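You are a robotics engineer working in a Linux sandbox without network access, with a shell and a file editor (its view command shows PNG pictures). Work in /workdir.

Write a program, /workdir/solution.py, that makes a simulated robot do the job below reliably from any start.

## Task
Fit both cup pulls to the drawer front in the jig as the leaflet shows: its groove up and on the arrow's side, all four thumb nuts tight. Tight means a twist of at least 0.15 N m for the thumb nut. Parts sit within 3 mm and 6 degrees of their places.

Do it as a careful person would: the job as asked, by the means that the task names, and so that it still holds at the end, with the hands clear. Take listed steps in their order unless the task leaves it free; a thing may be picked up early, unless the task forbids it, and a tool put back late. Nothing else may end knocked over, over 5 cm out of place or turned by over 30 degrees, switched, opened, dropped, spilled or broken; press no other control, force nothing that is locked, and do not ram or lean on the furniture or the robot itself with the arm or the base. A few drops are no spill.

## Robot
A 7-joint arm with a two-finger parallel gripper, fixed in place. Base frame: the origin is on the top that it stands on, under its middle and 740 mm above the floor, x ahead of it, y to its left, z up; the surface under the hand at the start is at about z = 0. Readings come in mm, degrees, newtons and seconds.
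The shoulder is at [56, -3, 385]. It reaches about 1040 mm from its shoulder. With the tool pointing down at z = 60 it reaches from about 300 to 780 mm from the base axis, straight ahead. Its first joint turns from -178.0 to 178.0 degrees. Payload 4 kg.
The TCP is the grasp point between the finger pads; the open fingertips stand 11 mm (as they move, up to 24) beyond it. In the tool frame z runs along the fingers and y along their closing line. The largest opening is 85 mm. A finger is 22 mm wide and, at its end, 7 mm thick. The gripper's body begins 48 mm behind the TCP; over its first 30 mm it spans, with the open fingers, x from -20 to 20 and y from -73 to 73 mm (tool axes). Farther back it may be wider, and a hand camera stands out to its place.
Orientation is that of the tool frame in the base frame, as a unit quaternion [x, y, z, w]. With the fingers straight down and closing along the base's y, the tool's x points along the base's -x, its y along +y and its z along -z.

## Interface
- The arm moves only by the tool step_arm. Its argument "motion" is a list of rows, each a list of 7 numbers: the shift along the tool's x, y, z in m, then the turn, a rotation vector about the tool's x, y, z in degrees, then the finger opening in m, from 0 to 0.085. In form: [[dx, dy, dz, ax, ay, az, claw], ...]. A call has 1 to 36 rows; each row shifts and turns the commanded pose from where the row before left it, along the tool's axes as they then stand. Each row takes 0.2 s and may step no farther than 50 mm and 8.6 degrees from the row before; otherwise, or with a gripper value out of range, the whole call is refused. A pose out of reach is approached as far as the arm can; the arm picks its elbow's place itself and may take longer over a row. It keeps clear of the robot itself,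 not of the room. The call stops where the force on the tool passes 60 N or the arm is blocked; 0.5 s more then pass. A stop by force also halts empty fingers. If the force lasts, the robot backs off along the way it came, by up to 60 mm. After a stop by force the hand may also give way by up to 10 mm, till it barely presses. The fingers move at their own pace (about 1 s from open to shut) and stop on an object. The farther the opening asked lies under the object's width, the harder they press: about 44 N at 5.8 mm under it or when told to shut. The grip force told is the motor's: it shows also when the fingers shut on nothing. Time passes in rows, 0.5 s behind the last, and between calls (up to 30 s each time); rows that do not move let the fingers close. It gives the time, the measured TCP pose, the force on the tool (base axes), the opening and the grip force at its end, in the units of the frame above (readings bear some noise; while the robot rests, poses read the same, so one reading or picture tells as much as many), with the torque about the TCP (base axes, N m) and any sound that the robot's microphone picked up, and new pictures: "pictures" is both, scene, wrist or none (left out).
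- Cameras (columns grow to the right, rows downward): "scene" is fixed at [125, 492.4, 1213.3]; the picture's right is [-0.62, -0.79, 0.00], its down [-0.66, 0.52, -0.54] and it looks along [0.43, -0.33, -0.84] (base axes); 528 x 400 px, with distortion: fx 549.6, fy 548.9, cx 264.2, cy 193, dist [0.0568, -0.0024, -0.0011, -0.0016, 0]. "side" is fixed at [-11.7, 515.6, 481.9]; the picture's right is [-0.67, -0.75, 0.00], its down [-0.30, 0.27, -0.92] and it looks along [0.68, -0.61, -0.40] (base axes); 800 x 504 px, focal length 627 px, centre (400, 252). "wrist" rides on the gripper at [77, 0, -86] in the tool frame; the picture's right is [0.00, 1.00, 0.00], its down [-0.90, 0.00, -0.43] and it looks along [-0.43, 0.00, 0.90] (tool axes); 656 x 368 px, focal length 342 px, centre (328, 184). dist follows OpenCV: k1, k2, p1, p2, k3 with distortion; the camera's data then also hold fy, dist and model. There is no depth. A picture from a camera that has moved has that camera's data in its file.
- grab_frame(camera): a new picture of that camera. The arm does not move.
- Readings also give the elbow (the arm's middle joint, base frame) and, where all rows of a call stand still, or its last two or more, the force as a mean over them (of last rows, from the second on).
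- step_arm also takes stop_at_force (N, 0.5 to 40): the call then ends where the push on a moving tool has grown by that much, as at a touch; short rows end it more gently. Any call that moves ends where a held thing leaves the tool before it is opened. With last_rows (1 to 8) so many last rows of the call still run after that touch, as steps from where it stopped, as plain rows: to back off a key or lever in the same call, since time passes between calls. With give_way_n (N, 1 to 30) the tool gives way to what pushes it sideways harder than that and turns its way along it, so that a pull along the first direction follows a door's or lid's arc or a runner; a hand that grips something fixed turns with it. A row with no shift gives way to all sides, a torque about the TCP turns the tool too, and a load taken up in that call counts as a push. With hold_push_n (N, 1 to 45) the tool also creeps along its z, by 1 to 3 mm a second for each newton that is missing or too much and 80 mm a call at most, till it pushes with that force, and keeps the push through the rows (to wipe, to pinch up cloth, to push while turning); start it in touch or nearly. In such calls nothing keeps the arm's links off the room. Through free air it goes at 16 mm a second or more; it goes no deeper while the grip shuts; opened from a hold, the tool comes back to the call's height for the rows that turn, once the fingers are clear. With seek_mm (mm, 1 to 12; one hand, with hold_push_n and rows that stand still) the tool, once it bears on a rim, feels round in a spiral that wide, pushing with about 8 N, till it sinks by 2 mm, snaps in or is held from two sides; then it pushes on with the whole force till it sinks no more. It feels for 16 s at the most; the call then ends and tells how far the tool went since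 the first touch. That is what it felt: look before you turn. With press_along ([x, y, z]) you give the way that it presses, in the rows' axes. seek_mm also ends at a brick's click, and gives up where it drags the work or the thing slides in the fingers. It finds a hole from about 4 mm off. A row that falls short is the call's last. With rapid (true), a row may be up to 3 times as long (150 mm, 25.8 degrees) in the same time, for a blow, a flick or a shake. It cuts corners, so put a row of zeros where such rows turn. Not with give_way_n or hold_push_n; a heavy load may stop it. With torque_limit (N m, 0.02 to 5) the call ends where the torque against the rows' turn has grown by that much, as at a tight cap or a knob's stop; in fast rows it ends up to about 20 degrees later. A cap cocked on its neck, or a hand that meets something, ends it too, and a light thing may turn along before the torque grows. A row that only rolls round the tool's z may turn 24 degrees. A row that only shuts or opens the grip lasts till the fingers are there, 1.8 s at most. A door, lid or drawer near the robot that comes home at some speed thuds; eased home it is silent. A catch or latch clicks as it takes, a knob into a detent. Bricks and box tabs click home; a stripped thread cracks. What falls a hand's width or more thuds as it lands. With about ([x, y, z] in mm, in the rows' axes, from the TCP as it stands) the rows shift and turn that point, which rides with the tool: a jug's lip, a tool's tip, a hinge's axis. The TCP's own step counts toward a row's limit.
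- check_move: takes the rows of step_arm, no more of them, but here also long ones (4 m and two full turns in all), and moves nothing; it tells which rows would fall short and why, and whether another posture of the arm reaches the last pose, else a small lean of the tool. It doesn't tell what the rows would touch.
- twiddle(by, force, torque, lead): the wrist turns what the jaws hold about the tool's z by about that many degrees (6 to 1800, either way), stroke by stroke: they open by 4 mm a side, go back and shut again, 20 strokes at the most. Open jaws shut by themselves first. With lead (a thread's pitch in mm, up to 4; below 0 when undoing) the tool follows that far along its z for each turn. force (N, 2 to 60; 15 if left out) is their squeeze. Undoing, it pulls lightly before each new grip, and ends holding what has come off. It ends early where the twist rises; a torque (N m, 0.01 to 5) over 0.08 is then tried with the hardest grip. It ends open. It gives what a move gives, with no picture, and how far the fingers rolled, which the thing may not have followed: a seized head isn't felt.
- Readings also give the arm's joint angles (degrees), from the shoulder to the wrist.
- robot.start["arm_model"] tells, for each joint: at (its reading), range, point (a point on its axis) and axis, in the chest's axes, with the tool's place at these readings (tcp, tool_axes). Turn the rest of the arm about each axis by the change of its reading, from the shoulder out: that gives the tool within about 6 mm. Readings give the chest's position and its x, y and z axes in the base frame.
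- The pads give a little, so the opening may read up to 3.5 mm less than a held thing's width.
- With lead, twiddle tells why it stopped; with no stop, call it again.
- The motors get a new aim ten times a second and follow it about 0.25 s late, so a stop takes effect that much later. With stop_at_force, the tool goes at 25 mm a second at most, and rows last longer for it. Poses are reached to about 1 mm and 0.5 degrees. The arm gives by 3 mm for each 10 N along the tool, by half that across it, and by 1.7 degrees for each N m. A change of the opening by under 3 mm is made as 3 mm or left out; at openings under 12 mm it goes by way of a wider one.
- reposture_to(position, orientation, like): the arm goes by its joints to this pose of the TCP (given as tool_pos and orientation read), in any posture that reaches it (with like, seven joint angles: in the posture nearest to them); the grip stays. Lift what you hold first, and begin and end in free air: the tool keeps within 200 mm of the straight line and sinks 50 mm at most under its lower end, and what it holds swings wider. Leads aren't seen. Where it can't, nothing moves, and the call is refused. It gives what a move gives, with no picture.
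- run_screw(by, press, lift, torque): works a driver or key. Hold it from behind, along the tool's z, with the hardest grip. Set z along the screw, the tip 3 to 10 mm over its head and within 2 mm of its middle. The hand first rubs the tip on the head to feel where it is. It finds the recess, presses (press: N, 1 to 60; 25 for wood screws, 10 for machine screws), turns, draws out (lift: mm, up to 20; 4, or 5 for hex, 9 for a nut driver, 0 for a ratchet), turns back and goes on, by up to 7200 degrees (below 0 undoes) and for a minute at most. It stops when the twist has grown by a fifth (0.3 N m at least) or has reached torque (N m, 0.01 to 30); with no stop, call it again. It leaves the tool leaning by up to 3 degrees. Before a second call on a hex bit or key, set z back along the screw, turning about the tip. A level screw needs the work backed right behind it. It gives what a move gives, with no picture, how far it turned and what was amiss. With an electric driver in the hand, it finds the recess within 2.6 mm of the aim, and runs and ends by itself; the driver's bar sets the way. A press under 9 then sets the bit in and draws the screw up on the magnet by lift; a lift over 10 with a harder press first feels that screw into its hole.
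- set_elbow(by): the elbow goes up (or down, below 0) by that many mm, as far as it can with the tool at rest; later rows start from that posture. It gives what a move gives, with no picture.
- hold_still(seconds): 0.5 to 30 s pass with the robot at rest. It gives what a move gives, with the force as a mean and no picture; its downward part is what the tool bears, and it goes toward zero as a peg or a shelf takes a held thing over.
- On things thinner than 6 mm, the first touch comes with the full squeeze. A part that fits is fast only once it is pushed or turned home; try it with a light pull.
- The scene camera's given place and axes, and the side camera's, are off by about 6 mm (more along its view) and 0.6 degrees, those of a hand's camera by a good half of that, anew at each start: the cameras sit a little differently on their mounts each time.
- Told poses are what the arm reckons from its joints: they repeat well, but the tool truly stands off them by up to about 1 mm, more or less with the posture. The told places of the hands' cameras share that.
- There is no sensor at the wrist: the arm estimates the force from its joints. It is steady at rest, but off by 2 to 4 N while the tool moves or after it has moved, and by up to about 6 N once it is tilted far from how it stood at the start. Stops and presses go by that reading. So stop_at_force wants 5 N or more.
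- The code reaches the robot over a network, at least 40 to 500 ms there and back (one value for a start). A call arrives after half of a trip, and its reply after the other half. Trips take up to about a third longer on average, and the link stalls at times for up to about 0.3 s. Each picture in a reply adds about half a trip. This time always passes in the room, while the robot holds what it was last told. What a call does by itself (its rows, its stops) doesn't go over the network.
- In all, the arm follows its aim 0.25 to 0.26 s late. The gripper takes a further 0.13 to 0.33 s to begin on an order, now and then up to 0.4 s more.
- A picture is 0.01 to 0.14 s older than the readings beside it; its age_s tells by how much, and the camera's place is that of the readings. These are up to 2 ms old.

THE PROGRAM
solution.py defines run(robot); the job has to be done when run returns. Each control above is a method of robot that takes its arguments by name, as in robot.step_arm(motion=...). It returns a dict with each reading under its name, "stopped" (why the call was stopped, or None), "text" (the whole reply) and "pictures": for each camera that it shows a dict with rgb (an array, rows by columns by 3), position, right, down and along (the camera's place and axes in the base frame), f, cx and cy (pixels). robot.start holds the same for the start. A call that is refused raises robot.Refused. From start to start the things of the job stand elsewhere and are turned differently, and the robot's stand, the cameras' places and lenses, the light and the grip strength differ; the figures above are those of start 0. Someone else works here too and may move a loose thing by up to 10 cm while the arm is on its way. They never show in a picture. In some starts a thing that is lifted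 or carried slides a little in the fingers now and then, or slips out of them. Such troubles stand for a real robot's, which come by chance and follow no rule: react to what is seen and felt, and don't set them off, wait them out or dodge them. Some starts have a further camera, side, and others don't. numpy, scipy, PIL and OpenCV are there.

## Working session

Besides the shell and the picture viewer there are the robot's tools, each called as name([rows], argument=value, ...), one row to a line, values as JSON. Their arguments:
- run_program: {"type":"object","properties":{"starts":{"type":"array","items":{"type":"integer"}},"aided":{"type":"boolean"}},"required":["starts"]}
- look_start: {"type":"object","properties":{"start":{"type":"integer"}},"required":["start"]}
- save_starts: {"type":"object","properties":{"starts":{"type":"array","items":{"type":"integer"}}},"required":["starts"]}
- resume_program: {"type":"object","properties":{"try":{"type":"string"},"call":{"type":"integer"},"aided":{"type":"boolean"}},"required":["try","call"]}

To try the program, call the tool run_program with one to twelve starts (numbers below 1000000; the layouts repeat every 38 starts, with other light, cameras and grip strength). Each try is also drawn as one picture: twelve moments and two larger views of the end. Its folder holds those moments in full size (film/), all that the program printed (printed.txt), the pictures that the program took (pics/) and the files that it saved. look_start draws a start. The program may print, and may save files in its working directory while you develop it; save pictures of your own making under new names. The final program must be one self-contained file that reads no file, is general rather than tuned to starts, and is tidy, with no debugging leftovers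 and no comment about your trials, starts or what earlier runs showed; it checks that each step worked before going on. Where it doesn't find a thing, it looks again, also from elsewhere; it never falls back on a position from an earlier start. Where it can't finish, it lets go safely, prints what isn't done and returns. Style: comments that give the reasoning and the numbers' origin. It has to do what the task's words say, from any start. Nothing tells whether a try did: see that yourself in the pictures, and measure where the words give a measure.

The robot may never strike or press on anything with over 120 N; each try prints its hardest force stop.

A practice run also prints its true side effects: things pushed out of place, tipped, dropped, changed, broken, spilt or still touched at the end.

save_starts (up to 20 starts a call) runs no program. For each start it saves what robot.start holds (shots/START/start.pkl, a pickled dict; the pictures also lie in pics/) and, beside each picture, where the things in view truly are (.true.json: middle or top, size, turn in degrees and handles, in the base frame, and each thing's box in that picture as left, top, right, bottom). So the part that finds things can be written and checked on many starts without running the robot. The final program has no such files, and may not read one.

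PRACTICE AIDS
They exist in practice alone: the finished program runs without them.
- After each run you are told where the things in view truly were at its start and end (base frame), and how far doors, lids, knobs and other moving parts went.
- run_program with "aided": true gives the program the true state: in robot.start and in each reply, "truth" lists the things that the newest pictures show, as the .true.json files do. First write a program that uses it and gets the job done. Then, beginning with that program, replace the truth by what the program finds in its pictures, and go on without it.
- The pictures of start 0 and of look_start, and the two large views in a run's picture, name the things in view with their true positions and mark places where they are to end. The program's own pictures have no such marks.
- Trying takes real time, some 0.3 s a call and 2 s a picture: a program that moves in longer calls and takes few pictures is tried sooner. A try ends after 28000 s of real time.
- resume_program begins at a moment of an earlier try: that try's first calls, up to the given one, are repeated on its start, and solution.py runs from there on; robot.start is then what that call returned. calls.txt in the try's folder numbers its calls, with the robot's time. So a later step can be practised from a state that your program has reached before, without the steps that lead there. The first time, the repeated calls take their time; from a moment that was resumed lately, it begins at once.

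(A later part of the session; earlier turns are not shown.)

```bash
cd /workdir/dev; cat p6_kinds.py
```

```text
# ------------------------------------------------------------------ the kinds of parts

# The tool's pose in the part's frame, the width between the pads, the opening to come with,
# how far back along the tool the way in begins, and how much this grip is disliked.
Grip = namedtuple("Grip", "pose width opening back cost")


def least_width(grip):
    """The pads give by up to 3.5 mm; a thin part must still be told from none."""
    return max(grip.width - 5, grip.width / 3)


def rolled(*pairs):
    return [(turn(x=first), turn(x=second)) for first, second in pairs]


class Kind:
    """What the job knows of a kind of part, besides its name, convex bodies, edges and grips.

    distance, slant: from how far it fits well into a picture, and how far off its z it is seen
    spacing: how near two of them can lie, middle to middle
    least, agreement: how many of its edge samples must agree with a picture, and what share
    tilt_error: how far a fit may err in tilt
    slide: how far it may shift along and turn about the tool's axes between the flat pads
    home: its y and z in the jig; lead_in: how far above home it first meets its seat
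    short: how far above home it is let go; press: how far past that the hand aims, to feel it
    entered: how far above its aim it may stay and still be let go
    play: how far it may be seen off home along, across and upward, and in roll, pitch and yaw
    drops: turns at which it may be let go on the mat, each with the turn that it then keeps
    """
    slant, spacing, agreement, short, press = 90.0, 12.0, 0.55, 0.0, 4.0
    slide = (2, 0.2, 2, 0.5, 3, 0.3)
    drops = rolled((0, 0))

    @property
    def points(self):
        return np.vstack(self.bodies)

    def aspects(self, pose):
        """The poses in which the part is the same to the hand."""
        return [pose]

    def lookalikes(self, pose):
        """The poses that one picture may not tell from this one."""
        return [pose]

    def has_colour(self, view, pose):
        """Whether seven tenths of what is seen within its outline have its colour."""
        votes = colour_map(view, self.colour)
        net, total = (cover(view, v, self.bodies[:2], pose)[0] for v in (votes, np.abs(votes)))
        return net > 0.4 * total

    def fit(self, views, guesses, spread, reaches=FAR[1:]):
        """The pose that agrees best with the pictures, or None if none does well enough."""
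        fits = [fit_pose(views, self.edges, guess, spread, reaches) for guess in guesses]
        for pose, share, count in sorted(fits, key=merit, reverse=True):
            if (share > self.agreement and count >= self.least * len(views)
                    and any(self.has_colour(view, pose) for view in views)):
                return pose
        return None

    def levelled(self, views, pose):
        """A part that seems level within the fit's error is taken to be so, and fitted anew."""
        if tilt_of(pose) > self.tilt_error:
            return pose
        return fit_pose(views, self.edges, flat(*pose[:3, 3], yaw_of(pose)), (1, 1, 1, 0, 0, 1))[0]


class Pull(Kind):
    name, bodies = "pull", [PLATE, CUP, *PULL_STUDS]
    edges, colour = map(staticmethod, (pull_edges, is_copper))
    # Its studs gleam on one side and are lost on the other, which costs a fifth of the samples.
    least, agreement = 40, 0.48
    distance, spacing, tilt_error = 235.0, 25.0, 2.0
    home, lead_in, entered = (0.0, PLATE_Z), 3.0, 1.5
    # Its pocket leaves it 1 mm along and 0.5 mm across.  On the rim it would roll by 4 degrees
    # or pitch by 1.6.
    play = (2.0, 1.4, 1.8, 3.0, 1.5, 1.2)
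    # Loose it lies on its dome, on its back and studs, on its lip, or on its studs.
    drops = [*rolled((25, 25), (48, 48), (0, 25), (-25, 25), (113, 113), (-90, -90), (-126, -126),
                     (-140, -126)), *((turn(y=pitch), turn(x=25)) for pitch in (20, -20))]
    # Propped against something it takes other turns as well.
    rolls = (25, 48, 75, 113, 180, -90, -126)

    def __init__(self):
        self.grips = []
        # By the plate's long edges, near the fingertips so that the palm clears the studs.
        # Where the hand leans far, it takes the end next to it.
        for leans, along, inset, cost in (
                (range(-45, 46, 5), 0, 9, 0), (range(-20, 21, 5), 0, 16, 15),
                ((-10, 0, 10), -18, 16, 30), ((-10, 0, 10), 18, 16, 30), ((180,), 0, 20, 60),
                (range(50, 141, 10), -24, 9, 45), (range(-140, -49, 10), 24, 9, 45)):
            for yaw, lean in itertools.product((0, 180), leans):
                pose = turn(z=yaw) @ hand(along, 0, -1.5, lean=lean) @ shift(z=-inset)
                self.grips.append(Grip(pose, 42, 56, 40, cost))
        # By both studs from outside, with the fingers' lowest corner a little over the plate.
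        for yaw, lean, aside, (over, past, cost) in itertools.product(
                (-90, 90), range(-90, 91, 10), (0, -6, 6), ((3, 12, 40), (3, 4, 50), (12, 8, 55))):
            sin, cos = abs(math.sin(math.radians(lean))), math.cos(math.radians(lean))
            height = over + (11 + abs(aside)) * sin + past * cos
            if height < STUD_LENGTH - 4:
                pose = hand(0, STUD_Y, height, yaw, lean) @ shift(aside, 0, past - tip_length(69))
                self.grips.append(Grip(pose, 69, 81, 35, cost + 2 * abs(aside)))
        # By one stud, from any side.  It may swing round that, so this is the last resort.
        for x, yaw, lean in itertools.product((-STUD_X, STUD_X), range(0, 360, 30),
                                              range(-90, 91, 15)):
            pose = hand(x, STUD_Y, 20, yaw, lean) @ shift(z=7 - tip_length(5))
            self.grips.append(Grip(pose, 2 * STUD_RADIUS, 17, 30, 150))
        # Across cup and plate from the open side, where the two are parallel.
        for flip, lean, (past, cost) in itertools.product((0, 180), range(-60, 61, 10),
                                                          ((12, 45), (6, 60))):
            pose = shift(0, 18, -12.5) @ turn(z=lean) @ turn(x=90) @ turn(z=flip)
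            self.grips.append(Grip(pose @ shift(z=past - tip_length(25)), 25, 37, 30, cost))
        # By the faces of either end of the plate, with the fingers just clear of the cup.
        for side, flip, lean in itertools.product((1, -1), (0, 180), range(-90, 91, 15)):
            sin = math.sin(math.radians(lean))
            pose = (shift(side * (45 + 11 * abs(sin)), 7 * sin, -1.5) @ turn(z=side * (lean - 90))
                    @ turn(x=90) @ turn(z=flip))
            self.grips.append(Grip(pose @ shift(z=-tip_length(3)), 3, 14, 30, 160))

    def lookalikes(self, pose):
        """Its plate, which is most of its outline, is the same from both sides."""
        return [pose, pose @ shift(z=-3) @ turn(y=180)]

    def find(self, view, jig):
        stances = [shift(z=REST_Z), shift(z=PLATE_Z),
                   *(resting(turn(x=roll), PULL, MAT_Z) for roll in self.rolls)]
        stances = [jig @ turn(z=yaw) @ pose for pose in stances for yaw in range(0, 360, 10)]
        return find_by_colour(view, self, stances, (4, 4, 4, 10, 5, 5))


class Front(Kind):
    name, bodies = "drawer front", [FRONT]
    edges, colour = map(staticmethod, (front_edges, is_blue))
    # Its long edges alone, which agree wherever it lies along them, are 0.6 of the samples.
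    least, agreement = 50, 0.7
    distance, slant, spacing, tilt_error = 330.0, 50.0, math.inf, 1.5
    home, lead_in, entered = (STUD_Y - HOLE_Y, FRONT_Z), STUD_LENGTH, 3.0
    # It only comes that low with all four studs through it.
    play = (10.0, 10.0, 2.5, 3.5, 2.5, 4.0)
    # No one grip turns it over; for that it is stood on its end and taken from the other side.
    drops = [*rolled((0, 0), (45, 0), (-45, 0), (180, 180)),
             *((turn(y=pitch),) * 2 for pitch in (90, -90))]

    def __init__(self):
        self.grips = []
        for face, yaw in itertools.product((shift(), shift(z=-FRONT_THICK) @ turn(x=180)),
                                           (0, 180)):
            # Across its width, with the fingertips 1 mm short of the other face; in a tight
            # spot less deep and less open.
            for along, lean, (over, opening, cost) in itertools.product(
                    (0, -20, 20), (0, -12, 12, -24, 24), ((4, 74, 0), (4, 66, 20), (11, 66, 50))):
                self.grips.append(Grip(face @ hand(along, 0, over, yaw, lean), FRONT_WIDTH,
                                       opening, 30, abs(along) + cost))
            # Leaning half of a quarter turn, with the camera away from it.
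            pose = face @ hand(0, 0, -6.5, yaw, 45) @ shift(z=-tip_length(FRONT_WIDTH))
            self.grips.append(Grip(pose, FRONT_WIDTH, 74, 45, 60))
        # By a long side.  If it leans on the jig, a finger just fits between the middle blocks.
        for side, flip, along in itertools.product((1, -1), (0, 180), range(-24, 25)):
            pose = shift(along, side * FRONT_WIDTH / 2, -FRONT_THICK / 2) @ turn(x=side * 90)
            self.grips.append(Grip(pose @ turn(z=flip) @ shift(z=14 - tip_length(FRONT_THICK)),
                                   FRONT_THICK, 26, 35, 80 + abs(along) / 4))

    def has_colour(self, view, pose):
        """The table and the jig are wood as well; its groove and holes are proof enough."""
        return True

    def find(self, view, jig):
        """By its groove, lying low or high or leaning on the jig; else by its painted face."""
        slopes = [jig @ turn(z=yaw) @ shift(0, -55, 40) @ turn(x=roll)
                  for yaw in (0, 180) for roll in (30, 60, 85)]
        stances = [jig @ resting(turn(z=yaw) @ turn(x=roll), FRONT, MAT_Z + 5)
                   for roll in (180, 140, -140) for yaw in range(0, 360, 6)]
        return (find_front(view, [raised(jig, 30), raised(jig, 75)])
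                or find_front(view, [slope for slope in slopes if view.eye(slope)[2] > 80],
                              [yaw + by for yaw in (0, 180) for by in range(-10, 11, 2)])
                or find_by_colour(view, self, stances, (5, 5, 6, 12, 2, 3)))


class Disc(Kind):
    """A round part.  It is taken across its rim: the hand leans off its axis, the fingertips
    reach to a depth past the rim's middle, and the pads may stand aside of it.  Each depth has
    a cost, since a part that is nipped by the very tips tilts out of them."""
    distance, least, tilt_error = 190.0, 20, 6.0
    slide = (0.3, 0.1, 2, 0.2, 2, 0.2)

    def __init__(self):
        self.width, self.grips = round(np.ptp(self.points[:, 0])), []
        for lean, flip, aside, (depth, cost) in itertools.product(
                self.leans, (0, 180), (0, -4, 4, -7, 7), self.depths.items()):
            pose = (hand(0, 0, -self.rim / 2, -90, lean) @ turn(z=flip)
                    @ shift(aside, 0, depth - tip_length(self.width)))
            self.grips.append(Grip(pose, self.width, self.width + 9, depth + self.rim / 2 + 12,
                                   cost + 5 * abs(aside) + min(lean, 30)))

    def aspects(self, pose):
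        """All round its axis, from where its x is level."""
        level = -math.degrees(math.atan2(pose[2, 0], pose[2, 1])) if tilt_of(pose) else 0.0
        return [pose @ turn(z=level + yaw) for yaw in range(0, 360, 15)]


class Washer(Disc):
    name, bodies, edges = "washer", [WASHER], WASHER_EDGES
    rim, depths, leans = WASHER_THICK, {4.0: 0, 2.7: 15, 1.4: 120}, (0, 10, 20, 30)
    home, lead_in, entered = (STUD_Y, FRONT_Z + WASHER_THICK), STUD_Z - FRONT_Z, 8.0
    # The fingertips reach below it, so it falls the last bit, guided by the stud.
    short, press = 4.5, 0.0
    # Beside its stud it would be 11 mm off.
    play = (7.0, 7.0, 3.5, 15.0, 15.0, 360.0)

    def has_colour(self, view, pose):
        colours = colours_at(view, carry(pose, circle(0, 0, 0, 6.0, ANY)[:, :3]))
        return np.sum(is_steel(colours) | view.glaring(colours)) > 0.7 * len(colours)

    def find(self, view, jig):
        found = []
        for z in jig[2, 3] + WASHER_THICK + np.array((RAIL_Z, MAT_Z - 4, FRONT_Z)):
            for spot in washer_spots(view, z):
                pose = self.fit([view], [flat(*spot, z)], (3, 3, 6, 0, 0, 0), NEAR[1:])
                if pose is not None and not any(view.in_line(pose, other) for other in found):
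                    found.append(pose)
        return found


class Nut(Disc):
    name, bodies = "thumb nut", [NUT_HEAD, NUT_COLLAR]
    edges, colour = map(staticmethod, (nut_edges, is_brass))
    rim, depths, leans = 9.0, {5.5: 0, 2.5: 15, 0.5: 60}, (0, 10, 20, *range(30, 181, 15))
    home, lead_in = (STUD_Y, FRONT_Z + WASHER_THICK + NUT_THICK), STUD_Z - FRONT_Z - WASHER_THICK
    # Its bore takes 7.5 mm of the stud before the thread begins.  Once 3 mm down it stays
    # there, for it might lift all with it.
    short, entered = lead_in - 7.5, 4.5
    play = (9.0, 9.0, 9.5, 10.0, 10.0, 360.0)
    # It rights itself from up to 30 degrees, and keeps on its side from 72 to 116.
    drops = rolled((0, 0), (20, 0), (90, 90), (105, 90), (180, 180))

    def __init__(self):
        super().__init__()
        # On its side it can also be taken by its two faces.
        for flip, aside, (depth, cost) in itertools.product((0, 180), (0, -4, 4, -8, 8),
                                                            ((4, 70), (0, 80), (-3, 110))):
            pose = (shift(z=-NUT_THICK / 2) @ turn(x=90) @ turn(z=flip)
                    @ shift(aside, 0, depth - tip_length(NUT_THICK)))
            self.grips.append(Grip(pose, NUT_THICK, NUT_THICK + 9, depth + 22,
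                                   cost + 5 * abs(aside)))

    def lookalikes(self, pose):
        """Its head is the same either way up, and the bore in the collar mimics a tilt."""
        head = pose @ shift(z=-self.rim / 2)
        return [stance @ turn(x=roll) @ shift(z=self.rim / 2)
                for stance in (head, shift(*head[:3, 3])) for roll in (0, 180)]

    def find(self, view, jig):
        tilts = [turn(), turn(x=180), *(turn(z=yaw) @ turn(x=roll) for roll in (45, 90, 135)
                                        for yaw in range(0, 360, 30))]
        stances = [resting(pose, self.points, jig[2, 3] + floor)
                   for floor in (MAT_Z, FRONT_Z + WASHER_THICK) for pose in tilts]
        return find_by_colour(view, self, stances, (3, 3, 4, 12, 12, 0))


PULLS, FRONTS, WASHERS, NUTS = KINDS = Pull(), Front(), Washer(), Nut()


class Place(namedtuple("Place", "kind x")):
    """Where along the jig a part belongs."""

    def pose(self, jig):
        return jig @ shift(self.x, *self.kind.home)

    def __str__(self):
        return f"the {self.kind.name} at {self.x:+.0f} mm along the jig"


# In the leaflet's order.
PLACES = [*(Place(PULLS, x) for x in POCKETS), FRONT_PLACE := Place(FRONTS, 0.0),
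          *(Place(WASHERS, x) for x in STUDS), *(Place(NUTS, x) for x in STUDS)]


class Room:
    """A height map of what stands on the table, in cells of 2 mm."""
    CORNER, CELL, SIZE = np.array((0.0, -600.0)), 2.0, 600

    def __init__(self, jig):
        self.jig = jig
        self.places = np.stack(np.meshgrid(*self.CORNER[:, None]
                                           + self.CELL * np.arange(self.SIZE)), -1)
        # The leaflet stands 50 mm or more behind the mat, across from the arrow, and leans back.
        behind = (jig[:2, 3] - self.places) @ jig[:2, 1] + MAT[:, 1].min()
        self.height = np.float32(jig[2, 3] + np.clip(2 * (behind - 50), 0, 270))
        self.grown = {}
        self.add(jig, [MAT, JIG_BASE])
        for x in POCKETS:
            self.add(jig @ shift(x, 0, POCKET_Z), CRADLE)

    def cells(self, points):
        cells = np.round((points[..., :2] - self.CORNER) / self.CELL)
        return np.clip(cells, 0, self.SIZE - 1).astype(np.int32)

    def cover(self, where, top):
        self.height[where] = np.maximum(self.height[where], top)
        self.grown = {}

    def footprint(self, points):
        mask = np.zeros(self.height.shape, np.uint8)
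        return cv2.fillConvexPoly(mask, cv2.convexHull(self.cells(points)), 1) > 0

    def add(self, pose, bodies):
        for body in bodies:
            points = carry(pose, body)
            self.cover(self.footprint(points), points[:, 2].max())

    def add_rails(self, views, part):
        """Takes all on the mat that is coloured in every view, but for the part, as a rail."""
        top = self.jig[2, 3] + RAIL_Z
        where = self.footprint(carry(self.jig, MAT * (0.97, 0.93, 1)))
        points = np.column_stack([self.places[where], np.full(where.sum(), top)])
        rail = np.full(len(points), bool(views))
        for view in views:
            view.hide(part, 1)
            pixels = view.project(points)
            rail &= view.usable(pixels)
            columns, rows = np.round(pixels[rail]).astype(int).T
            rail[rail] = sum(hues(view.smooth[rows, columns])) > 0.35
        where[where] = rail
        self.cover(where, top)

    def gap(self, points, margin):
        """How far the points are above all that lies within the margin beside them."""
        if margin not in self.grown:
            size = 2 * round(margin / self.CELL) + 1
            disc = cv2.getStructuringElement(cv2.MORPH_ELLIPSE, (size, size))
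            self.grown[margin] = cv2.dilate(self.height, disc)
        columns, rows = self.cells(points).T
        return np.min(points[:, 2] - self.grown[margin][rows, columns])

    def hidden(self, pose, eye):
        """The share of a ring of 9 mm round a spot that the eye can't see."""
        ring = circle(*pose[:3, 3], 9, ANY, 8)[:, :3]
        sights = ring + np.linspace(0.04, 0.5, 40)[:, None, None] * (eye - ring)
        columns, rows = np.moveaxis(self.cells(sights), -1, 0)
        return np.mean((sights[..., 2] < self.height[rows, columns]).any(0))

    def strain(self, part, grip, margins=()):
        """What it costs to have the hand at a part with this grip; infinite if it can't be.
        Each margin that the hand doesn't keep adds to it."""
        tool = part @ grip.pose
        if lean_of(tool) > 50 or not reachable(tool):
            return math.inf
        way_in = [tool @ shift(z=-grip.back * share) for share in (0, 0.3, 0.6, 1)]
        if not reachable(way_in[-1]) or not reachable(raised(tool, 70)):
            return math.inf
        points = np.vstack([carry(tool, hand_points(grip.width)),
                            *(carry(pose, hand_points(grip.opening)) for pose in way_in)])
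        # A touch of about 1 mm is within what the map can tell, and the way in is guarded.
        if self.gap(points, 0) < -1.5:
            return math.inf
        tight = 5 * (self.gap(points, 2) < -0.7) + sum(self.gap(points, m) < -1 for m in margins)
        return lean_of(tool) + 0.15 * abs(roll_of(tool)) + 12 * tight

    def spare_poses(self, kind):
        """Poses on the free strip of the mat in which a part may be let go, each with the pose
        that it then takes."""
        floor, points = self.jig[2, 3] + MAT_Z, filled(kind.points, 8)
        for x, yaw, (let_go, lying) in itertools.product((-110, 0, 110), range(0, 360, 45),
                                                         kind.drops):
            spot = self.jig @ flat(x, 112, MAT_Z, yaw)
            if self.gap(carry(spot, carry(lying, points) * (1, 1, 0)), 20) > -5:
                yield (resting(spot @ let_go, kind.points, floor + 3),
                       resting(spot @ lying, kind.points, floor))

    def best_end(self, grip, ends):
        """Of poses that each have a cost, the cheapest to be at with a grip, and its full cost."""
        return min(((cost + self.strain(end, grip), end) for cost, end in ends),
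                   key=lambda way: way[0], default=(math.inf, None))

    def best_way(self, kind, pose, ends):
        """The least strained way to take a part and bring it to one of the ends: the part's
        aspect, the grip and the end."""
        takes = [(grip.cost + lean, part, grip) for part in kind.aspects(pose)
                 for grip in kind.grips if (lean := lean_of(part @ grip.pose)) <= 50]
        least, way, onward = math.inf, None, {}
        for floor, part, grip in sorted(takes, key=lambda take: take[0]):
            if floor >= least:
                break
            cost = grip.cost + self.strain(part, grip, (4, 8))
            if cost < least:
                if id(grip) not in onward:
                    onward[id(grip)] = self.best_end(grip, ends)
                rest, end = onward[id(grip)]
                if cost + rest < least:
                    least, way = cost + rest, (part, grip, end)
        return way

    def plan(self, kind, pose, home):
        """The first move of the shortest way home, and whether it is the last.  A part that
        lies askew or in a corner is laid on the mat in better stances, to be taken anew."""
        if all(self.strain(part, grip) == math.inf
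               for grip in kind.grips for part in kind.aspects(pose)):
            return None
        ends = [(0, end) for end in kind.aspects(home)]
        for regrips in range(4):
            if regrips:
                onward = [(grip.cost + self.best_end(grip, ends)[0], grip) for grip in kind.grips]
                onward = [(cost, grip) for cost, grip in onward if cost < math.inf]
                ends = [(min((cost + self.strain(lying, grip) for cost, grip in onward),
                             default=math.inf) + apart(let_go, lying)[1], let_go)
                        for let_go, lying in self.spare_poses(kind)]
                ends = [(cost, end) for cost, end in ends if cost < math.inf]
            if way := self.best_way(kind, pose, ends):
                return *way, not regrips
        return None
```

```bash
cd /workdir/dev; cat p7_bench.py
```

```text
# ------------------------------------------------------------------ looking and getting about

# A part in the hand: its kind, the grip, and the tool's pose in its frame.
Held = namedtuple("Held", "kind grip tool")

# Spots in the jig's frame for the camera to sweep: along the mat, then round about it.
ALONG_MAT = [(x, 20, MAT_Z) for x in (265, 90, -90, -265)]
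ROUND_ABOUT = [(x, y, MAT_Z) for y, xs in ((-110, (-350, -180, 0, 180, 350)),
                                           (130, (350, 180, 0, -180, -350))) for x in xs]


class Bench:
    """Knows where the kit's things are, keeps that up to date and takes the hand round them."""

    def __init__(self, robot):
        self.arm = Arm(robot)
        self.mount, self.balance = NOMINAL_MOUNT, np.ones(3)
        self.jig, self.held, self.rests = None, None, []
        self.loose = {kind: [] for kind in KINDS}
        self.fitted = {}
        self.misses = []       # where a part was sought or reached for in vain

    def room(self, without=None):
        room = Room(self.jig)
        for rest in self.rests:
            room.add(rest, CRADLE)
        for kind, pose in [*((place.kind, pose) for place, pose in self.fitted.items()),
                           *((kind, pose) for kind in KINDS for pose in self.loose[kind])]:
            if pose is not without:
                room.add(pose, kind.bodies)
        return room

    def move(self, *goals, **options):
        """A move through free air, which nothing should stop."""
        if not self.arm.move(*goals, **options):
            raise Setback(f"a move fell short ({self.arm.reply['stopped'] or 'out of reach'})")

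    def look(self, *goals, **options):
        """A picture at the end of a move, once the arm has come to rest."""
        self.move(*goals, still=2, pictures="wrist", **options)
        self.arm.rest(0.5)
        return View(self.arm.reply, self.mount, self.balance)

    def go(self, goal, claw=None):
        """Goes to a pose, no higher than clears all that is known, and looks from there."""
        arm, room = self.arm, self.room()
        # An elbow that has swung far out stays there, and the last joint then runs out of range.
        if abs(arm.reply["joint angles"][2]) > 45:
            arm.straighten()
        way = way_between(arm.aim, goal)
        points, clear = np.vstack([hand_points(round(arm.width)), hand_points(OPEN)]), 25
        if self.held:
            load = carry(inverse(self.held.tool), filled(self.held.kind.points, 6))
            points, clear = np.vstack([hand_points(self.held.grip.width), load]), 14
        least = np.array([pose[2, 3] + clear - room.gap(carry(pose, points), 14) for pose in way])
        least[[0, -1]] = np.maximum(least[[0, -1]], (arm.aim[2, 3], goal[2, 3]))
        # It climbs and sinks by 45 degrees at most, since the arm cuts sharper corners.
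        along = np.cumsum([0, *map(beside_by, way, way[1:])])
        heights = np.max(least - np.abs(along - along[:, None]), 1)
        heights = np.maximum(heights, min(arm.aim[2, 3], goal[2, 3]))
        way = [raised(pose, z - pose[2, 3]) for pose, z in zip(way, heights)]
        if heights[0] > arm.aim[2, 3] + 1:
            self.move(way[0], step=25)
        return self.look(*way[1:], way[-1], goal, claw=claw, step=32)

    def viewpoints(self, pose, distance, asides):
        """Tool poses within reach that look at a spot, each with a cost: the hand should be
        upright, at that distance, and as far aside as first asked."""
        for further, lean, (rank, aside) in itertools.product((0, 30, 70, 130), range(-30, 56, 5),
                                                              enumerate(asides)):
            far, tool = distance + further, hand(0, 0, 0, bearing_of(pose), lean)
            # A little above the picture's middle, which keeps the spot clear of the fingers.
            spot = carry(tool @ self.mount, (aside * far, -0.1 * far, far))
            tool = shift(*pose[:3, 3] - spot) @ tool
            if reachable(tool):
                yield abs(lean) + further + 20 * rank, tool

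    def look_from(self, viewpoints):
        room = self.room()
        for _, tool in sorted(viewpoints, key=lambda viewpoint: viewpoint[0]):
            if room.gap(carry(tool, hand_points(OPEN)), 14) > 26:
                return self.go(tool, OPEN)
        return None

    def look_at(self, pose, distance):
        return self.look_from(self.viewpoints(pose, distance, [0]))

    def look_closely(self, part, distance, slant, earlier):
        """Looks at a part past all that may hide it, and 36 degrees off the earlier views."""
        room, viewpoints = self.room(without=part), []
        for cost, tool in self.viewpoints(part, distance, (-0.35, 0.35, 0)):
            eye = (tool @ self.mount)[:3, 3]
            sight = (eye - part[:3, 3]) / np.linalg.norm(eye - part[:3, 3])
            cost += 6 * max(math.degrees(math.acos(abs(sight @ part[:3, 2]))) - slant, 0)
            for view in earlier:
                parallax = np.linalg.norm(eye - view.camera[:3, 3]) / distance
                cost += 2 * max(36 - math.degrees(parallax), 0)
            viewpoints.append((cost + 150 * max(room.hidden(part, eye) - 0.25, 0), tool))
        return self.look_from(viewpoints)

    def overlook(self):
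        """Pictures from high above the leaflet: over the middle of the arm's reach, then round
        about it."""
        self.arm.straighten()
        for x, y in ((0, 0), (80, 130), (80, -130), (-70, -200), (-70, 200), (180, 0)):
            yield self.look(shift(x, y) @ ABOVE, claw=OPEN)

    def find_jig(self):
        for view in self.overlook():
            self.jig = find_jig(view)
            if self.jig is not None:
                return view
        raise Setback("the jig isn't to be seen")

    def shift_jig(self, old, new):
        """The jig stands loose.  If it is seen to have shifted by more than a fit may err, all
        that is in it has gone along."""
        if beside_by(new, old) > 1.5 or apart(new, old)[1] > 0.7:
            change = flat(*new[:2, 3], 0, yaw_of(new)) @ inverse(flat(*old[:2, 3], 0, yaw_of(old)))
            self.jig = change @ self.jig
            self.fitted = {place: change @ pose for place, pose in self.fitted.items()}

    def follow_jig(self):
        """Looks whether the jig is still in its place, and else seeks it from above."""
        front = self.fitted.get(FRONT_PLACE)
        old, edges = (self.jig, JIG_EDGES) if front is None else (front, front_edges)

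        def guesses():
            yield old
            for view in self.overlook():
                for pose in [find_jig(view)] if front is None else find_front(view, [front]):
                    if pose is not None:
                        yield (shift(*(pose - old)[:2, 3]) @ old
                               @ turn(z=wrap(yaw_of(pose) - yaw_of(old), 180)))

        for guess in guesses():
            views = [view for x in (-100, 100) if (view := self.look_at(guess @ shift(x), 230))]
            for view, (place, pose) in itertools.product(views, self.fitted.items()):
                if front is None or isinstance(place.kind, Disc):
                    view.hide(carry(guess @ inverse(old) @ pose, place.kind.points), 1)
            new, share, _ = fit_pose(views, edges, guess, (4, 4, 0, 0, 0, 1.5), FAR)
            if share > 0.55:
                return self.shift_jig(old, new)

    def calibrate(self, first):
        """The camera sits some mm off its told place, more than the parts' play.  Its true
        mount and the jig's pose are fitted together to the jig's blocks, seen from seven poses."""
        x, y, z = self.jig[:3, 3]
        tools = [hand(x, y, z + 200), *(hand(x, y, z + 150, yaw) for yaw in (-90, 0, 90)),
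                 *(hand(x + by, y, z + 125, lean=35) for by in (-75, 75))]
        replies = []
        for tool in filter(reachable, tools):
            self.look(tool)
            replies.append(self.arm.reply)
        views = [first, *(View(reply, margin=8) for reply in replies)]

        def mount(values):
            return frame(values[:3]) @ NOMINAL_MOUNT @ frame(turn=values[3:6])

        def jig(values):
            return self.jig @ frame(values[6:9], values[9:])

        def placer(view):
            return lambda values: inverse(view.tool @ mount(values)) @ jig(values)

        values, support = fit([(view, JIG_EDGES, placer(view)) for view in views],
                              (3, 3, 5, 0.5, 0.5, 0.5, 4, 4, 6, 0.03, 0.03, 1), (18, 14, *FAR))
        in_sight, agree = np.sum(support, 0)
        if agree < 0.6 * in_sight or len(views) < 5:
            raise Setback("the pictures of the jig don't agree")
        self.mount, self.jig = mount(values), jig(values)
        # The mat beside the jig is grey, which gives the white balance.
        beside_jig = carry(self.jig, box([side * x for side in (-1, 1) for x in range(170, 200, 5)],
                                         range(-30, 31, 5), (MAT_Z,)))
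        grey = np.median(np.vstack([colours_at(view, beside_jig) for view in views]), 0)
        self.balance = grey.mean() / grey
        side = arrow_side([View(reply, self.mount, self.balance) for reply in replies], self.jig)
        if not side:
            raise Setback("the jig's arrow isn't to be seen")
        self.jig = self.jig @ turn(z=90 - 90 * side)

    def scan(self, kind, view):
        """Brings the list of a kind's loose parts up to date with a picture."""
        if view is None:
            return []
        for place, pose in self.fitted.items():
            if place.kind is kind:
                view.hide(carry(pose, kind.points))
        found = list(filter(in_front, kind.find(view, self.jig)))
        self.loose[kind] = found + [pose for pose in self.loose[kind] if not view.shows(pose)
                                    and all(beside_by(pose, other) > 15 for other in found)]
        if kind is PULLS:
            # The jig's own cradles look the same, only higher.
            known = [*self.rests, *(self.jig @ shift(x) for x in (*POCKETS, 0))]
            self.rests += [rest for rest in find_rests(view, self.jig[2, 3] + REST_Z)
                           if all(beside_by(rest, other) > 70 for other in known)]
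        return found

    def survey(self):
        self.calibrate(self.find_jig())
        for spot in ALONG_MAT:
            view = self.look_at(self.jig @ shift(*spot), 310)
            for kind in KINDS:
                self.scan(kind, view)

    def hints(self, kind, near):
        """Where loose parts may lie: where they were last seen, the near and level ones on the
        mat first, and then wherever one turns up as the camera sweeps the table."""
        def bother(pose):
            at = (inverse(self.jig) @ pose)[:3, 3]
            off_mat = np.any((at < MAT.min(0))[:2] | (at > MAT.max(0))[:2])
            return beside_by(pose, near) * (1 + tilt_of(pose) / 90
                                            + 5 * (off_mat + self.misses_at(pose)))

        tried = []
        for spot in (None, *ALONG_MAT, *ROUND_ABOUT):
            if spot:
                self.scan(kind, self.look_at(self.jig @ shift(*spot), 270))
            while untried := [pose for pose in self.loose[kind]
                              if all(beside_by(pose, other) > 8 for other in tried)]:
                tried.append(min(untried, key=bother))
                yield tried[-1]

    def measure(self, kind, hint):
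        """The pose of the loose part near a hint, and the two views that it was fitted to.  If
        a pair of views doesn't show it, a further one is taken from elsewhere."""
        # The front stands on its end only as it was set down, and is hardly seen from above.
        if kind is FRONTS and abs(hint[2, 0]) > 0.99 and not self.misses_at(hint):
            return hint, []
        views, guesses = [], [hint, raised(hint, -5)]
        for farther in np.array((1.0, 1.0, 1.2, 0.9)) + 0.07 * self.misses_at(hint):
            view = self.look_closely(hint, farther * kind.distance, kind.slant, views)
            if view is None:
                break
            views.append(view)
            near = [pose for pose in self.scan(kind, view)
                    if beside_by(pose, hint) < 30 + kind.spacing]
            if near:
                # One view tells the line of sight well, but hardly the height.
                hint = min(near, key=lambda pose: beside_by(pose, hint))
                guesses += [view.along_sight(hint, rise) for rise in (0, -6, 6, -12, 12)]
            likely = [pose for guess in guesses for pose in kind.lookalikes(guess)]
            for other in views[-2::-1]:
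                pose = kind.fit([other, view], likely, (3, 3, 4, 5, 5, 3))
                if pose is not None:
                    self.forget(kind, pose, kind.spacing)
                    self.loose[kind].append(pose)
                    return pose, [other, view]
        self.forget(kind, hint)
        self.misses.append(hint)
        return None, views

    def misses_at(self, pose):
        return sum(beside_by(pose, miss) < 6 for miss in self.misses)

    def forget(self, kind, pose, within=12.0):
        self.loose[kind] = [other for other in self.loose[kind] if beside_by(other, pose) > within]

    def sits(self, place, pose, views):
        """Whether a part is at its place.  A pull's play is so small that it is compared with
        the jig's blocks in the same pictures."""
        jig = self.jig
        if place.kind is PULLS and beside_by(pose, place.pose(jig)) < 8:
            for view in views:
                view.hide(carry(pose, PULL), 1)
            seen, share, _ = fit_pose(views, JIG_EDGES, jig, (2, 2, 1, 0.2, 0.2, 0.5), FAR)
            if share > 0.55:
                self.shift_jig(jig, seen)
                jig = seen
        off = inverse(place.pose(jig)) @ pose
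        tilts = np.degrees(np.arctan2(np.abs(off[1::-1, 2]), off[2, 2]))
        misses = (*np.abs(off[:2, 3]), off[2, 3], *tilts, abs(yaw_of(off)))
        return off[2, 3] > -5 and all(np.less(misses, place.kind.play))

    def doubt(self, place):
        """Has a fitted part measured anew."""
        if place in self.fitted:
            self.loose[place.kind].append(self.fitted.pop(place))
```

```bash
cd /workdir/dev; cat p8_job.py; cat xl.py; cat nr2.py
```

```text
# ------------------------------------------------------------------ the job

TRIES = 6         # at each step
MOVES = 5         # of a part in one try: a nut that lies upside down needs three
TOUCH = 6.0       # N; the arm's estimate of the force is off by up to 4 N
TWIST = 0.3       # N m; twice the least that the task asks for
SQUEEZE = 40.0    # N; about the hardest grip, for the pads hold only 0.01 N m for each newton
# A weak hand slides round a nut at 0.2 N m without telling.  The nut is then as tight as that
# hand can make it, and must still be felt to resist this much.
PROOF = 0.16

# Points that cover a disc of 3.5 mm evenly (a sunflower's pattern), to be run through in twos.
STROKES = np.array([(1.2 + 0.1 * k) * np.array((math.sin(2.4 * k), math.cos(2.4 * k)))
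                    for k in range(24)]).reshape(-1, 2, 2)


class Job:
    def __init__(self, robot):
        self.bench = Bench(robot)
        self.arm = self.bench.arm
        self.tight, self.tried_again = set(), set()

    # -------------------------------------------------------------- taking a part

    def reach_for(self, kind, pose, tool, grip):
        """Brings the open fingers round a part; gives how far the tool stands off its aim."""
        bench, arm = self.bench, self.arm
        before = tool @ shift(z=-grip.back)
        view = bench.go(before, grip.opening)
        # A last look from close by, since it may have been moved while the arm was on its way.
        # If it has been measured there anew after such a miss, it is only hard to see from here.
        seen, share, _ = fit_pose([view], kind.edges, pose, (2, 2, 0, 0, 0, 2), FAR[1:],
                                  shift(*pose[:3, 3]))
        if share > 0.5 and beside_by(seen, pose) < 3:
            tool = shift(*(seen - pose)[:3, 3]) @ tool
        elif not bench.misses_at(pose):
            bench.misses.append(pose)
            raise Setback(f"the {kind.name} isn't seen where it was")
        arm.move(tool @ shift(z=2 - grip.back), tool, step=5, still=1, stop_at_force=TOUCH)
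        off = (inverse(tool) @ arm.pose)[:3, 3]
        if off[2] < -2:
            bench.move(before, step=8)
            raise Setback(f"the fingers met something on their way to the {kind.name}")
        return off

    def take(self, kind, pose, part, grip):
        bench, arm = self.bench, self.arm
        off = self.reach_for(kind, pose, part @ grip.pose, grip)
        if not least_width(grip) < arm.grip(0) < grip.width + 2:
            arm.grip(grip.opening)
            bench.move(arm.pose @ shift(z=-grip.back), step=8)
            bench.misses.append(pose)
            raise Setback(f"the fingers didn't close on the {kind.name} as meant")
        bench.forget(kind, pose)
        # The fingers have centred it between them.
        bench.held = Held(kind, grip, grip.pose @ shift(off[0], 0, off[2]))
        bench.move(raised(arm.aim, 12), step=4)

    def has_slipped_out(self):
        return self.arm.width < least_width(self.bench.held.grip)

    def check_hold(self, view=None):
        """Makes sure of the held part and, with a picture, measures how it lies in the hand.
        Between flat pads it can only slide along them and turn about the closing line."""
        bench, held, kind = self.bench, self.bench.held, self.bench.held.kind
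        if self.has_slipped_out():
            raise Setback(f"the {kind.name} has slipped out of the fingers")
        if view:
            meant = view.tool @ inverse(held.tool)
            axes = shift(*(meant - view.tool)[:3, 3]) @ view.tool
            unslid, *slid = (fit_pose([view], kind.edges, raised(meant, -by), kind.slide, FAR, axes)
                             for by in (0, 4, 8, 12))
            best = max(slid, key=merit)
            pose, share, count = best if merit(best) > 1.2 * merit(unslid) else unslid
            if share > 0.5 and count >= kind.least and view.tells_apart(pose, meant, kind.points):
                bench.held = held._replace(tool=inverse(pose) @ view.tool)
            view.hide(carry(view.tool @ inverse(bench.held.tool), kind.points))

    # -------------------------------------------------------------- putting it down

    def let_go(self):
        """Opens the fingers and draws them back the way they came."""
        bench, held = self.bench, self.bench.held
        bench.loose[held.kind].append(self.arm.pose @ inverse(held.tool))
        self.arm.grip(held.grip.opening)
        bench.held = None
        bench.move(self.arm.pose @ shift(z=-held.grip.back), step=8)

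    def lower(self, spot):
        """Brings the held part down on the mat."""
        bench = self.bench
        self.check_hold(bench.go(raised(spot @ bench.held.tool, 16)))
        self.arm.move(raised(spot @ bench.held.tool, -6), step=3, stop_at_force=TOUCH)

    def seat_of(self, place, views):
        """Where a part's home is, from what it is to go on.  That was measured before; a fit
        from right above it is finer, if the held part doesn't hide too much."""
        bench, kind = self.bench, place.kind
        z = place.pose(bench.jig)[2, 3]
        if kind is PULLS:
            jig, share, _ = fit_pose(views, JIG_EDGES, bench.jig, (2, 2, 0.5, 0, 0, 0.2), FAR)
            return place.pose(jig if share > 0.6 else bench.jig)
        if kind is FRONTS:
            studs = np.vstack([carry(bench.fitted[Place(PULLS, x)],
                                     box((STUD_X, -STUD_X), (STUD_Y,), (0,))) for x in POCKETS])
            along = np.array(STUDS) @ studs
            yaw = math.degrees(math.atan2(along[1], along[0]))
            return flat(*studs.mean(0)[:2], z, yaw) @ shift(y=-HOLE_Y)
        if kind is WASHERS:
            hole = carry(bench.fitted[FRONT_PLACE], (place.x, HOLE_Y, 0))
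            mark, edges = flat(*hole[:2], bench.jig[2, 3] + STUD_Z), stud_edges
        else:
            # Against its washer the stud hardly shows, but the washer is centred within 0.5 mm.
            washer = bench.fitted[Place(WASHERS, place.x)]
            mark, edges = flat(*washer[:2, 3], z - NUT_THICK), WASHER_EDGES
            for view in views:
                view.hide(carry(mark, STUD_OVER_WASHER), 2)
        seen, share, count = fit_pose(views, edges, mark, (2, 2, 0.5, 0, 0, 0), FAR[1:])
        return flat(*(seen if share > 0.55 and count > 24 else mark)[:2, 3], z)

    def rub(self, tool):
        """Rubs the held part about on what it has caught on, 3 mm (about 6 N) into the arm's
        give; tells whether it has sunk.  The strokes are short and each is checked, since
        the jig slides at about that force, and would be dragged along once the part is in."""
        arm = self.arm
        caught = arm.pose[2, 3]
        pressed = raised(tool, caught - 3 - tool[2, 3])
        for strokes in STROKES:
            arm.move(*(shift(x, y) @ pressed for x, y in strokes), step=1.5)
            self.check_hold()
            if arm.pose[2, 3] < caught - 1.3:
                return True
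        return False

    def push_home(self, kind, tool):
        """Lowers the held part till it is in, or has caught for good; tells which."""
        arm = self.arm
        while True:
            arm.move(raised(tool, -kind.press), step=2, stop_at_force=TOUCH)
            self.check_hold()
            if arm.pose[2, 3] - tool[2, 3] < kind.entered:
                return True
            if not self.rub(tool):
                # A pull's pocket is so shallow that it may have been in all along.
                return kind is PULLS and arm.pose[2, 3] - tool[2, 3] < kind.lead_in
            # Its seat has now guided it to the right place.
            tool = shift(*(arm.pose - tool)[:2, 3]) @ tool

    def insert(self, place, end):
        bench, arm, kind = self.bench, self.arm, place.kind
        caught = kind.lead_in - kind.short
        for _ in range(3):
            # High enough for the camera to see the seat past the part, and from two sides.
            views = []
            for aside in (60, 0):
                views.append(bench.go(raised(end @ bench.held.tool, caught + 25) @ shift(y=aside)))
                self.check_hold(views[-1])
            seat = raised(self.seat_of(place, views), kind.short)
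            end = min(kind.aspects(seat), key=lambda aspect: apart(aspect, end)[1])
            tool = end @ bench.held.tool
            if not arm.settle(raised(tool, caught + 4)):
                raise Setback(f"the way to {place} is barred")
            if self.push_home(kind, tool):
                return
            bench.move(raised(arm.pose, 10), step=4)
        raise Setback(f"{place} doesn't go in")

    def next_move(self, place):
        """The nearest loose part that can be brought on towards a place, and how; None once a
        part is seen to sit there."""
        bench, kind = self.bench, place.kind
        home = place.pose(bench.jig)
        for hint in itertools.islice(bench.hints(kind, home), 16):
            found, views = bench.measure(kind, hint)
            if found is None:
                # While its colour shows at the place, no second part may be brought there.
                if (kind is not FRONTS and beside_by(hint, home) < 8
                        and all(kind.has_colour(view, home) for view in views)):
                    bench.loose[kind].append(hint)
                    raise Setback(f"{place} can't be made out")
                continue
            pose = kind.levelled(views, found)
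            if bench.sits(place, found, views):
                bench.forget(kind, found)
                bench.fitted[place] = pose
                return None
            room = bench.room(without=found)
            room.add_rails(views, carry(pose, kind.points))
            if way := room.plan(kind, pose, raised(home, kind.short)):
                return pose, *way
            bench.misses.append(pose)
        raise Setback(f"no loose {kind.name} can be found and taken")

    def fit_part(self, place):
        for _ in range(MOVES):
            move = self.next_move(place)
            if move is None:
                return
            pose, part, grip, end, last = move
            self.take(place.kind, pose, part, grip)
            if last:
                self.insert(place, end)
            else:
                self.lower(end)
            self.let_go()
        raise Setback(f"{place} doesn't come to sit right")

    # -------------------------------------------------------------- tightening

    def twist(self, place):
        """Turns a nut on its stud until it resists; tells whether that was with twist enough."""
        bench, arm = self.bench, self.arm
        nut, grip = bench.fitted[place], NUTS.grips[0]
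        # A stroke rolls the hand by 150 degrees.  It begins half of that off the middle of the
        # last joint's range, or else the elbow swings far out and drags the work about.
        start = hand(*carry(nut, grip.pose[:3, 3]), bearing_of(nut) + 75)
        self.reach_for(NUTS, nut, start, grip)
        start = arm.aim
        # As far as the thread has to go, and two turns to spare.
        left = 720 + 360 * max(nut[2, 3] - place.pose(bench.jig)[2, 3], 0) / PITCH
        while True:
            torque = TWIST if left > 30 else PROOF
            reply = arm.use("twiddle", by=float(np.clip(left, 150, 900)), lead=PITCH,
                            torque=torque, force=SQUEEZE)
            left -= max(reply["fingers rolled"], 100)
            # It ends up to 300 degrees on, so the way back is told by its middle.
            gone = 150 + wrap(rotvec(inverse(start) @ arm.pose)[2] - 150)
            above = raised(start, arm.pose[2, 3] - start[2, 3] + grip.back)
            bench.move(raised(arm.pose, grip.back), above @ turn(z=gone / 2), above, step=8)
            resists = "torque asked" in (reply["stopped"] or "")
            if resists or torque == PROOF:
                return resists
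            bench.move(raised(above, -grip.back), step=5, still=1, claw=grip.opening)

    def tighten(self, place):
        """A nut is tight if it resists and is down on its washer; higher up it would be jammed."""
        bench = self.bench
        resists = self.twist(place)
        bench.doubt(place)
        self.fit_part(place)
        if not resists or bench.fitted[place][2, 3] > place.pose(bench.jig)[2, 3] + 2.5:
            raise Setback(f"{place} hasn't come tight")
        self.tight.add(place)

    # -------------------------------------------------------------- the whole

    def free_hand(self):
        """A part still held is laid on the mat; one that is lost is sought where it fell."""
        bench, held = self.bench, self.bench.held
        if held and self.has_slipped_out():
            bench.loose[held.kind].append(flat(*self.arm.pose[:2, 3], bench.jig[2, 3] + REST_Z))
            bench.held = None
        elif held:
            room = bench.room()
            ends = [(3 * tilt_of(lying) + apart(end, lying)[1], end)
                    for end, lying in room.spare_poses(held.kind)]
            cost, end = room.best_end(held.grip, ends)
            if cost == math.inf:
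                raise Setback(f"there is no room to lay the {held.kind.name} down")
            self.lower(end)
            self.let_go()
            # A front that didn't go on may have met a pull that is askew, or upset it.
            if held.kind is FRONTS:
                for x in POCKETS:
                    bench.doubt(Place(PULLS, x))

    def steps_left(self):
        """In the leaflet's order.  The later nuts draw the parts together, which may ease the
        earlier ones, so all are tried once more."""
        for place in PLACES:
            if place not in self.bench.fitted:
                yield self.fit_part, place
            if place.kind is NUTS and place not in self.tight:
                yield self.tighten, place
        for place in PLACES[-len(STUDS):]:
            if place not in self.tried_again:
                yield self.try_again, place

    def try_again(self, place):
        self.tight.discard(place)
        self.tried_again.add(place)

    def survey(self):
        for _ in range(TRIES):
            try:
                return self.bench.survey()
            except Setback as setback:
                print(f"Setback: {setback}.")
        raise Setback("the kit isn't to be made out")

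    def work(self):
        self.survey()
        failures, upset = Counter(), False
        while step := next(self.steps_left(), None):
            action, place = step
            try:
                if upset:
                    self.free_hand()
                    self.bench.follow_jig()
                    upset = False
                else:
                    action(place)
            except Setback as setback:
                print(f"Setback: {setback}.")
                failures[step] += 1
                if failures[step] == TRIES:
                    raise Setback(f"{TRIES} tries have failed") from None
                upset = True


def run(robot):
    job = Job(robot)
    try:
        job.work()
        print("Done.")
    except Setback as trouble:
        print(f"Stopped: {trouble}.")
        with contextlib.suppress(Setback):
            job.free_hand()
        left = Counter(place.kind.name for place in PLACES if place not in job.bench.fitted)
        print("Not done:", *(f"{count} x {name} to fit," for name, count in left.items()),
              f"{len(STUDS) - len(job.tight)} x thumb nut to tighten.")
    job.arm.grip(OPEN if job.bench.held else job.arm.claw)
    job.arm.rise()


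import pickle as _pickle
import warnings as _w; _w.simplefilter("ignore")
_run = run
_trace = None
def _t(*a):
    _trace.write('#%d ' % _Logged.n + ' '.join(map(str, a)) + '\n'); _trace.flush()
def _F(p, J=None):
    if p is None: return 'None'
    q = p if J is None else inverse(J) @ p
    return '(%.1f %.1f %.1f|%.1f %.1f %.1f)' % (*q[:3, 3], *Rotation.from_matrix(q[:3, :3]).as_euler('ZYX', degrees=True))
def _truth(p, kind):
    T = [t for t in _Logged.last.get('truth', []) if kind.name.split()[-1] in t['name'] and 'jig' not in t['name']]
    if not T or p is None: return ''
    t = min(T, key=lambda t: np.linalg.norm(np.array(t['centre'][:2]) - p[:2, 3]))
    return 'true %d %d %d y%d t%d' % (*t['centre'], t['yaw'], t['tilt'])
def _wrap(cls, name, after):
    f = getattr(cls, name)
    def g(self, *a, **k):
        pre = getattr(getattr(self, 'bench', self), 'held', None)
        out = f(self, *a, **k); after(self, a, out, pre); return out
    setattr(cls, name, g)
_wrap(Bench, 'calibrate', lambda s, a, o, p: _t('jig', _F(s.jig), 'mount', _F(s.mount, NOMINAL_MOUNT)))
_wrap(Bench, 'survey', lambda s, a, o, p: _t('survey', [len(v) for v in s.loose.values()], len(s.rests)))
_wrap(Bench, 'measure', lambda s, a, o, p: _t('measure', a[0].name.split()[-1], _F(o[0]), _truth(o[0], a[0]) if o[0] is not None else 'hint ' + _F(a[1])))
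_wrap(Bench, 'sits', lambda s, a, o, p: beside_by(a[1], a[0].pose(s.jig)) > 20 or _t(' sits', o, _F(a[1], a[0].pose(s.jig))))
_wrap(Room, 'plan', lambda s, a, o, p: (o and o[3]) or _t(' plan', o and ('park', _F(o[2], s.jig))))
_wrap(Bench, 'follow_jig', lambda s, a, o, p: _t('jig', _F(s.jig)))
_wrap(Job, 'take', lambda s, a, o, p: _t(' took', 'lean %.0f roll %.0f' % (lean_of(s.arm.pose), roll_of(s.arm.pose)), 'w', s.arm.width, 'cost', a[3].cost))
_wrap(Job, 'check_hold', lambda s, a, o, p: s.bench.held is p or _t(' SLID', _F(inverse(s.bench.held.tool) @ p.tool)))
_wrap(Job, 'seat_of', lambda s, a, o, p: _t(' seat', _F(o, a[0].pose(s.bench.jig))))
_wrap(Job, 'rub', lambda s, a, o, p: _t(' rub', o))
_wrap(Job, 'insert', lambda s, a, o, p: _t(' in', _F(s.arm.pose @ inverse(s.bench.held.tool), a[0].pose(s.bench.jig))))
_sinit = Setback.__init__
def _si(self, text): _sinit(self, text); _t('SETBACK', text.split('; the comm')[0])
Setback.__init__ = _si
class _Logged:
    n = -1; last = {}
    def __init__(self, robot):
        self._r = robot; self.start = robot.start; self.Refused = robot.Refused
        self._f = open('log.pkl', 'wb'); self._put('start', {}, robot.start)
    def _put(self, name, kw, r):
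        r = dict(r); _Logged.n += 1
        if r.get('pictures'):
            _Logged.last = r
            r['pictures'] = {c: {**p, 'rgb': cv2.imencode('.png', np.ascontiguousarray(p['rgb'][..., :3]))[1]} for c, p in r['pictures'].items() if c == 'wrist'}
        if name == 'twiddle': _t(' twiddle', r.get('fingers rolled'), r.get('stopped'))
        if r.get('heard'): _t(' heard', r['heard'])
        _pickle.dump((name, kw, r), self._f); self._f.flush()
    def __getattr__(self, name):
        def call(**kw):
            try: r = getattr(self._r, name)(**kw)
            except self.Refused as e:
                self._put(name, kw, {'refused': str(e)}); raise
            self._put(name, kw, r); return r
        return call
def run(robot):
    global _trace
    _trace = open('trace.txt', 'w')
    _run(_Logged(robot))
import pickle,sys
from rp import dec
from lib import *
import lib
S=pickle.load(open('nuts.pkl','rb')); rng=np.random.default_rng(0); res=[]
for run,i,a,b,C,P,t,z in S:
    if 20<t<160: continue
    vs=[View(dec(r),C['mount'],C['balance']) for r in (a,b)]
    head=carry(P,(0,0,-4.5)); up=t<90; m={}
    for flip in (0,180):
        fits=[fit_pose(vs,nut_edges,shift(*head+rng.normal(0,.7,3)+(0,0,dz))@turn(x=flip)@shift(z=4.5),(3,3,4,5,5,3),FAR[1:]) for dz in (-3,0,3)]
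        m[flip]=max(fits,key=merit)
    good,bad=(m[0],m[180]) if up else (m[180],m[0])
    res.append((merit(good)/max(merit(bad),1),good[1],up,z>50,min(tilt_of(good[0]),180-tilt_of(good[0])),run,i))
for key in ((True,False),(True,True),(False,False),(False,True)):
    R=[r for r in res if r[2:4]==key]
    if R: print(key,len(R),'ratio',np.percentile([r[0] for r in R],(0,5,50)),'share',np.percentile([r[1] for r in R],(0,5,50)),'tilt',np.percentile([r[4] for r in R],(50,95,100)),[(r[5],r[6]) for r in sorted(R)[:2]])
```

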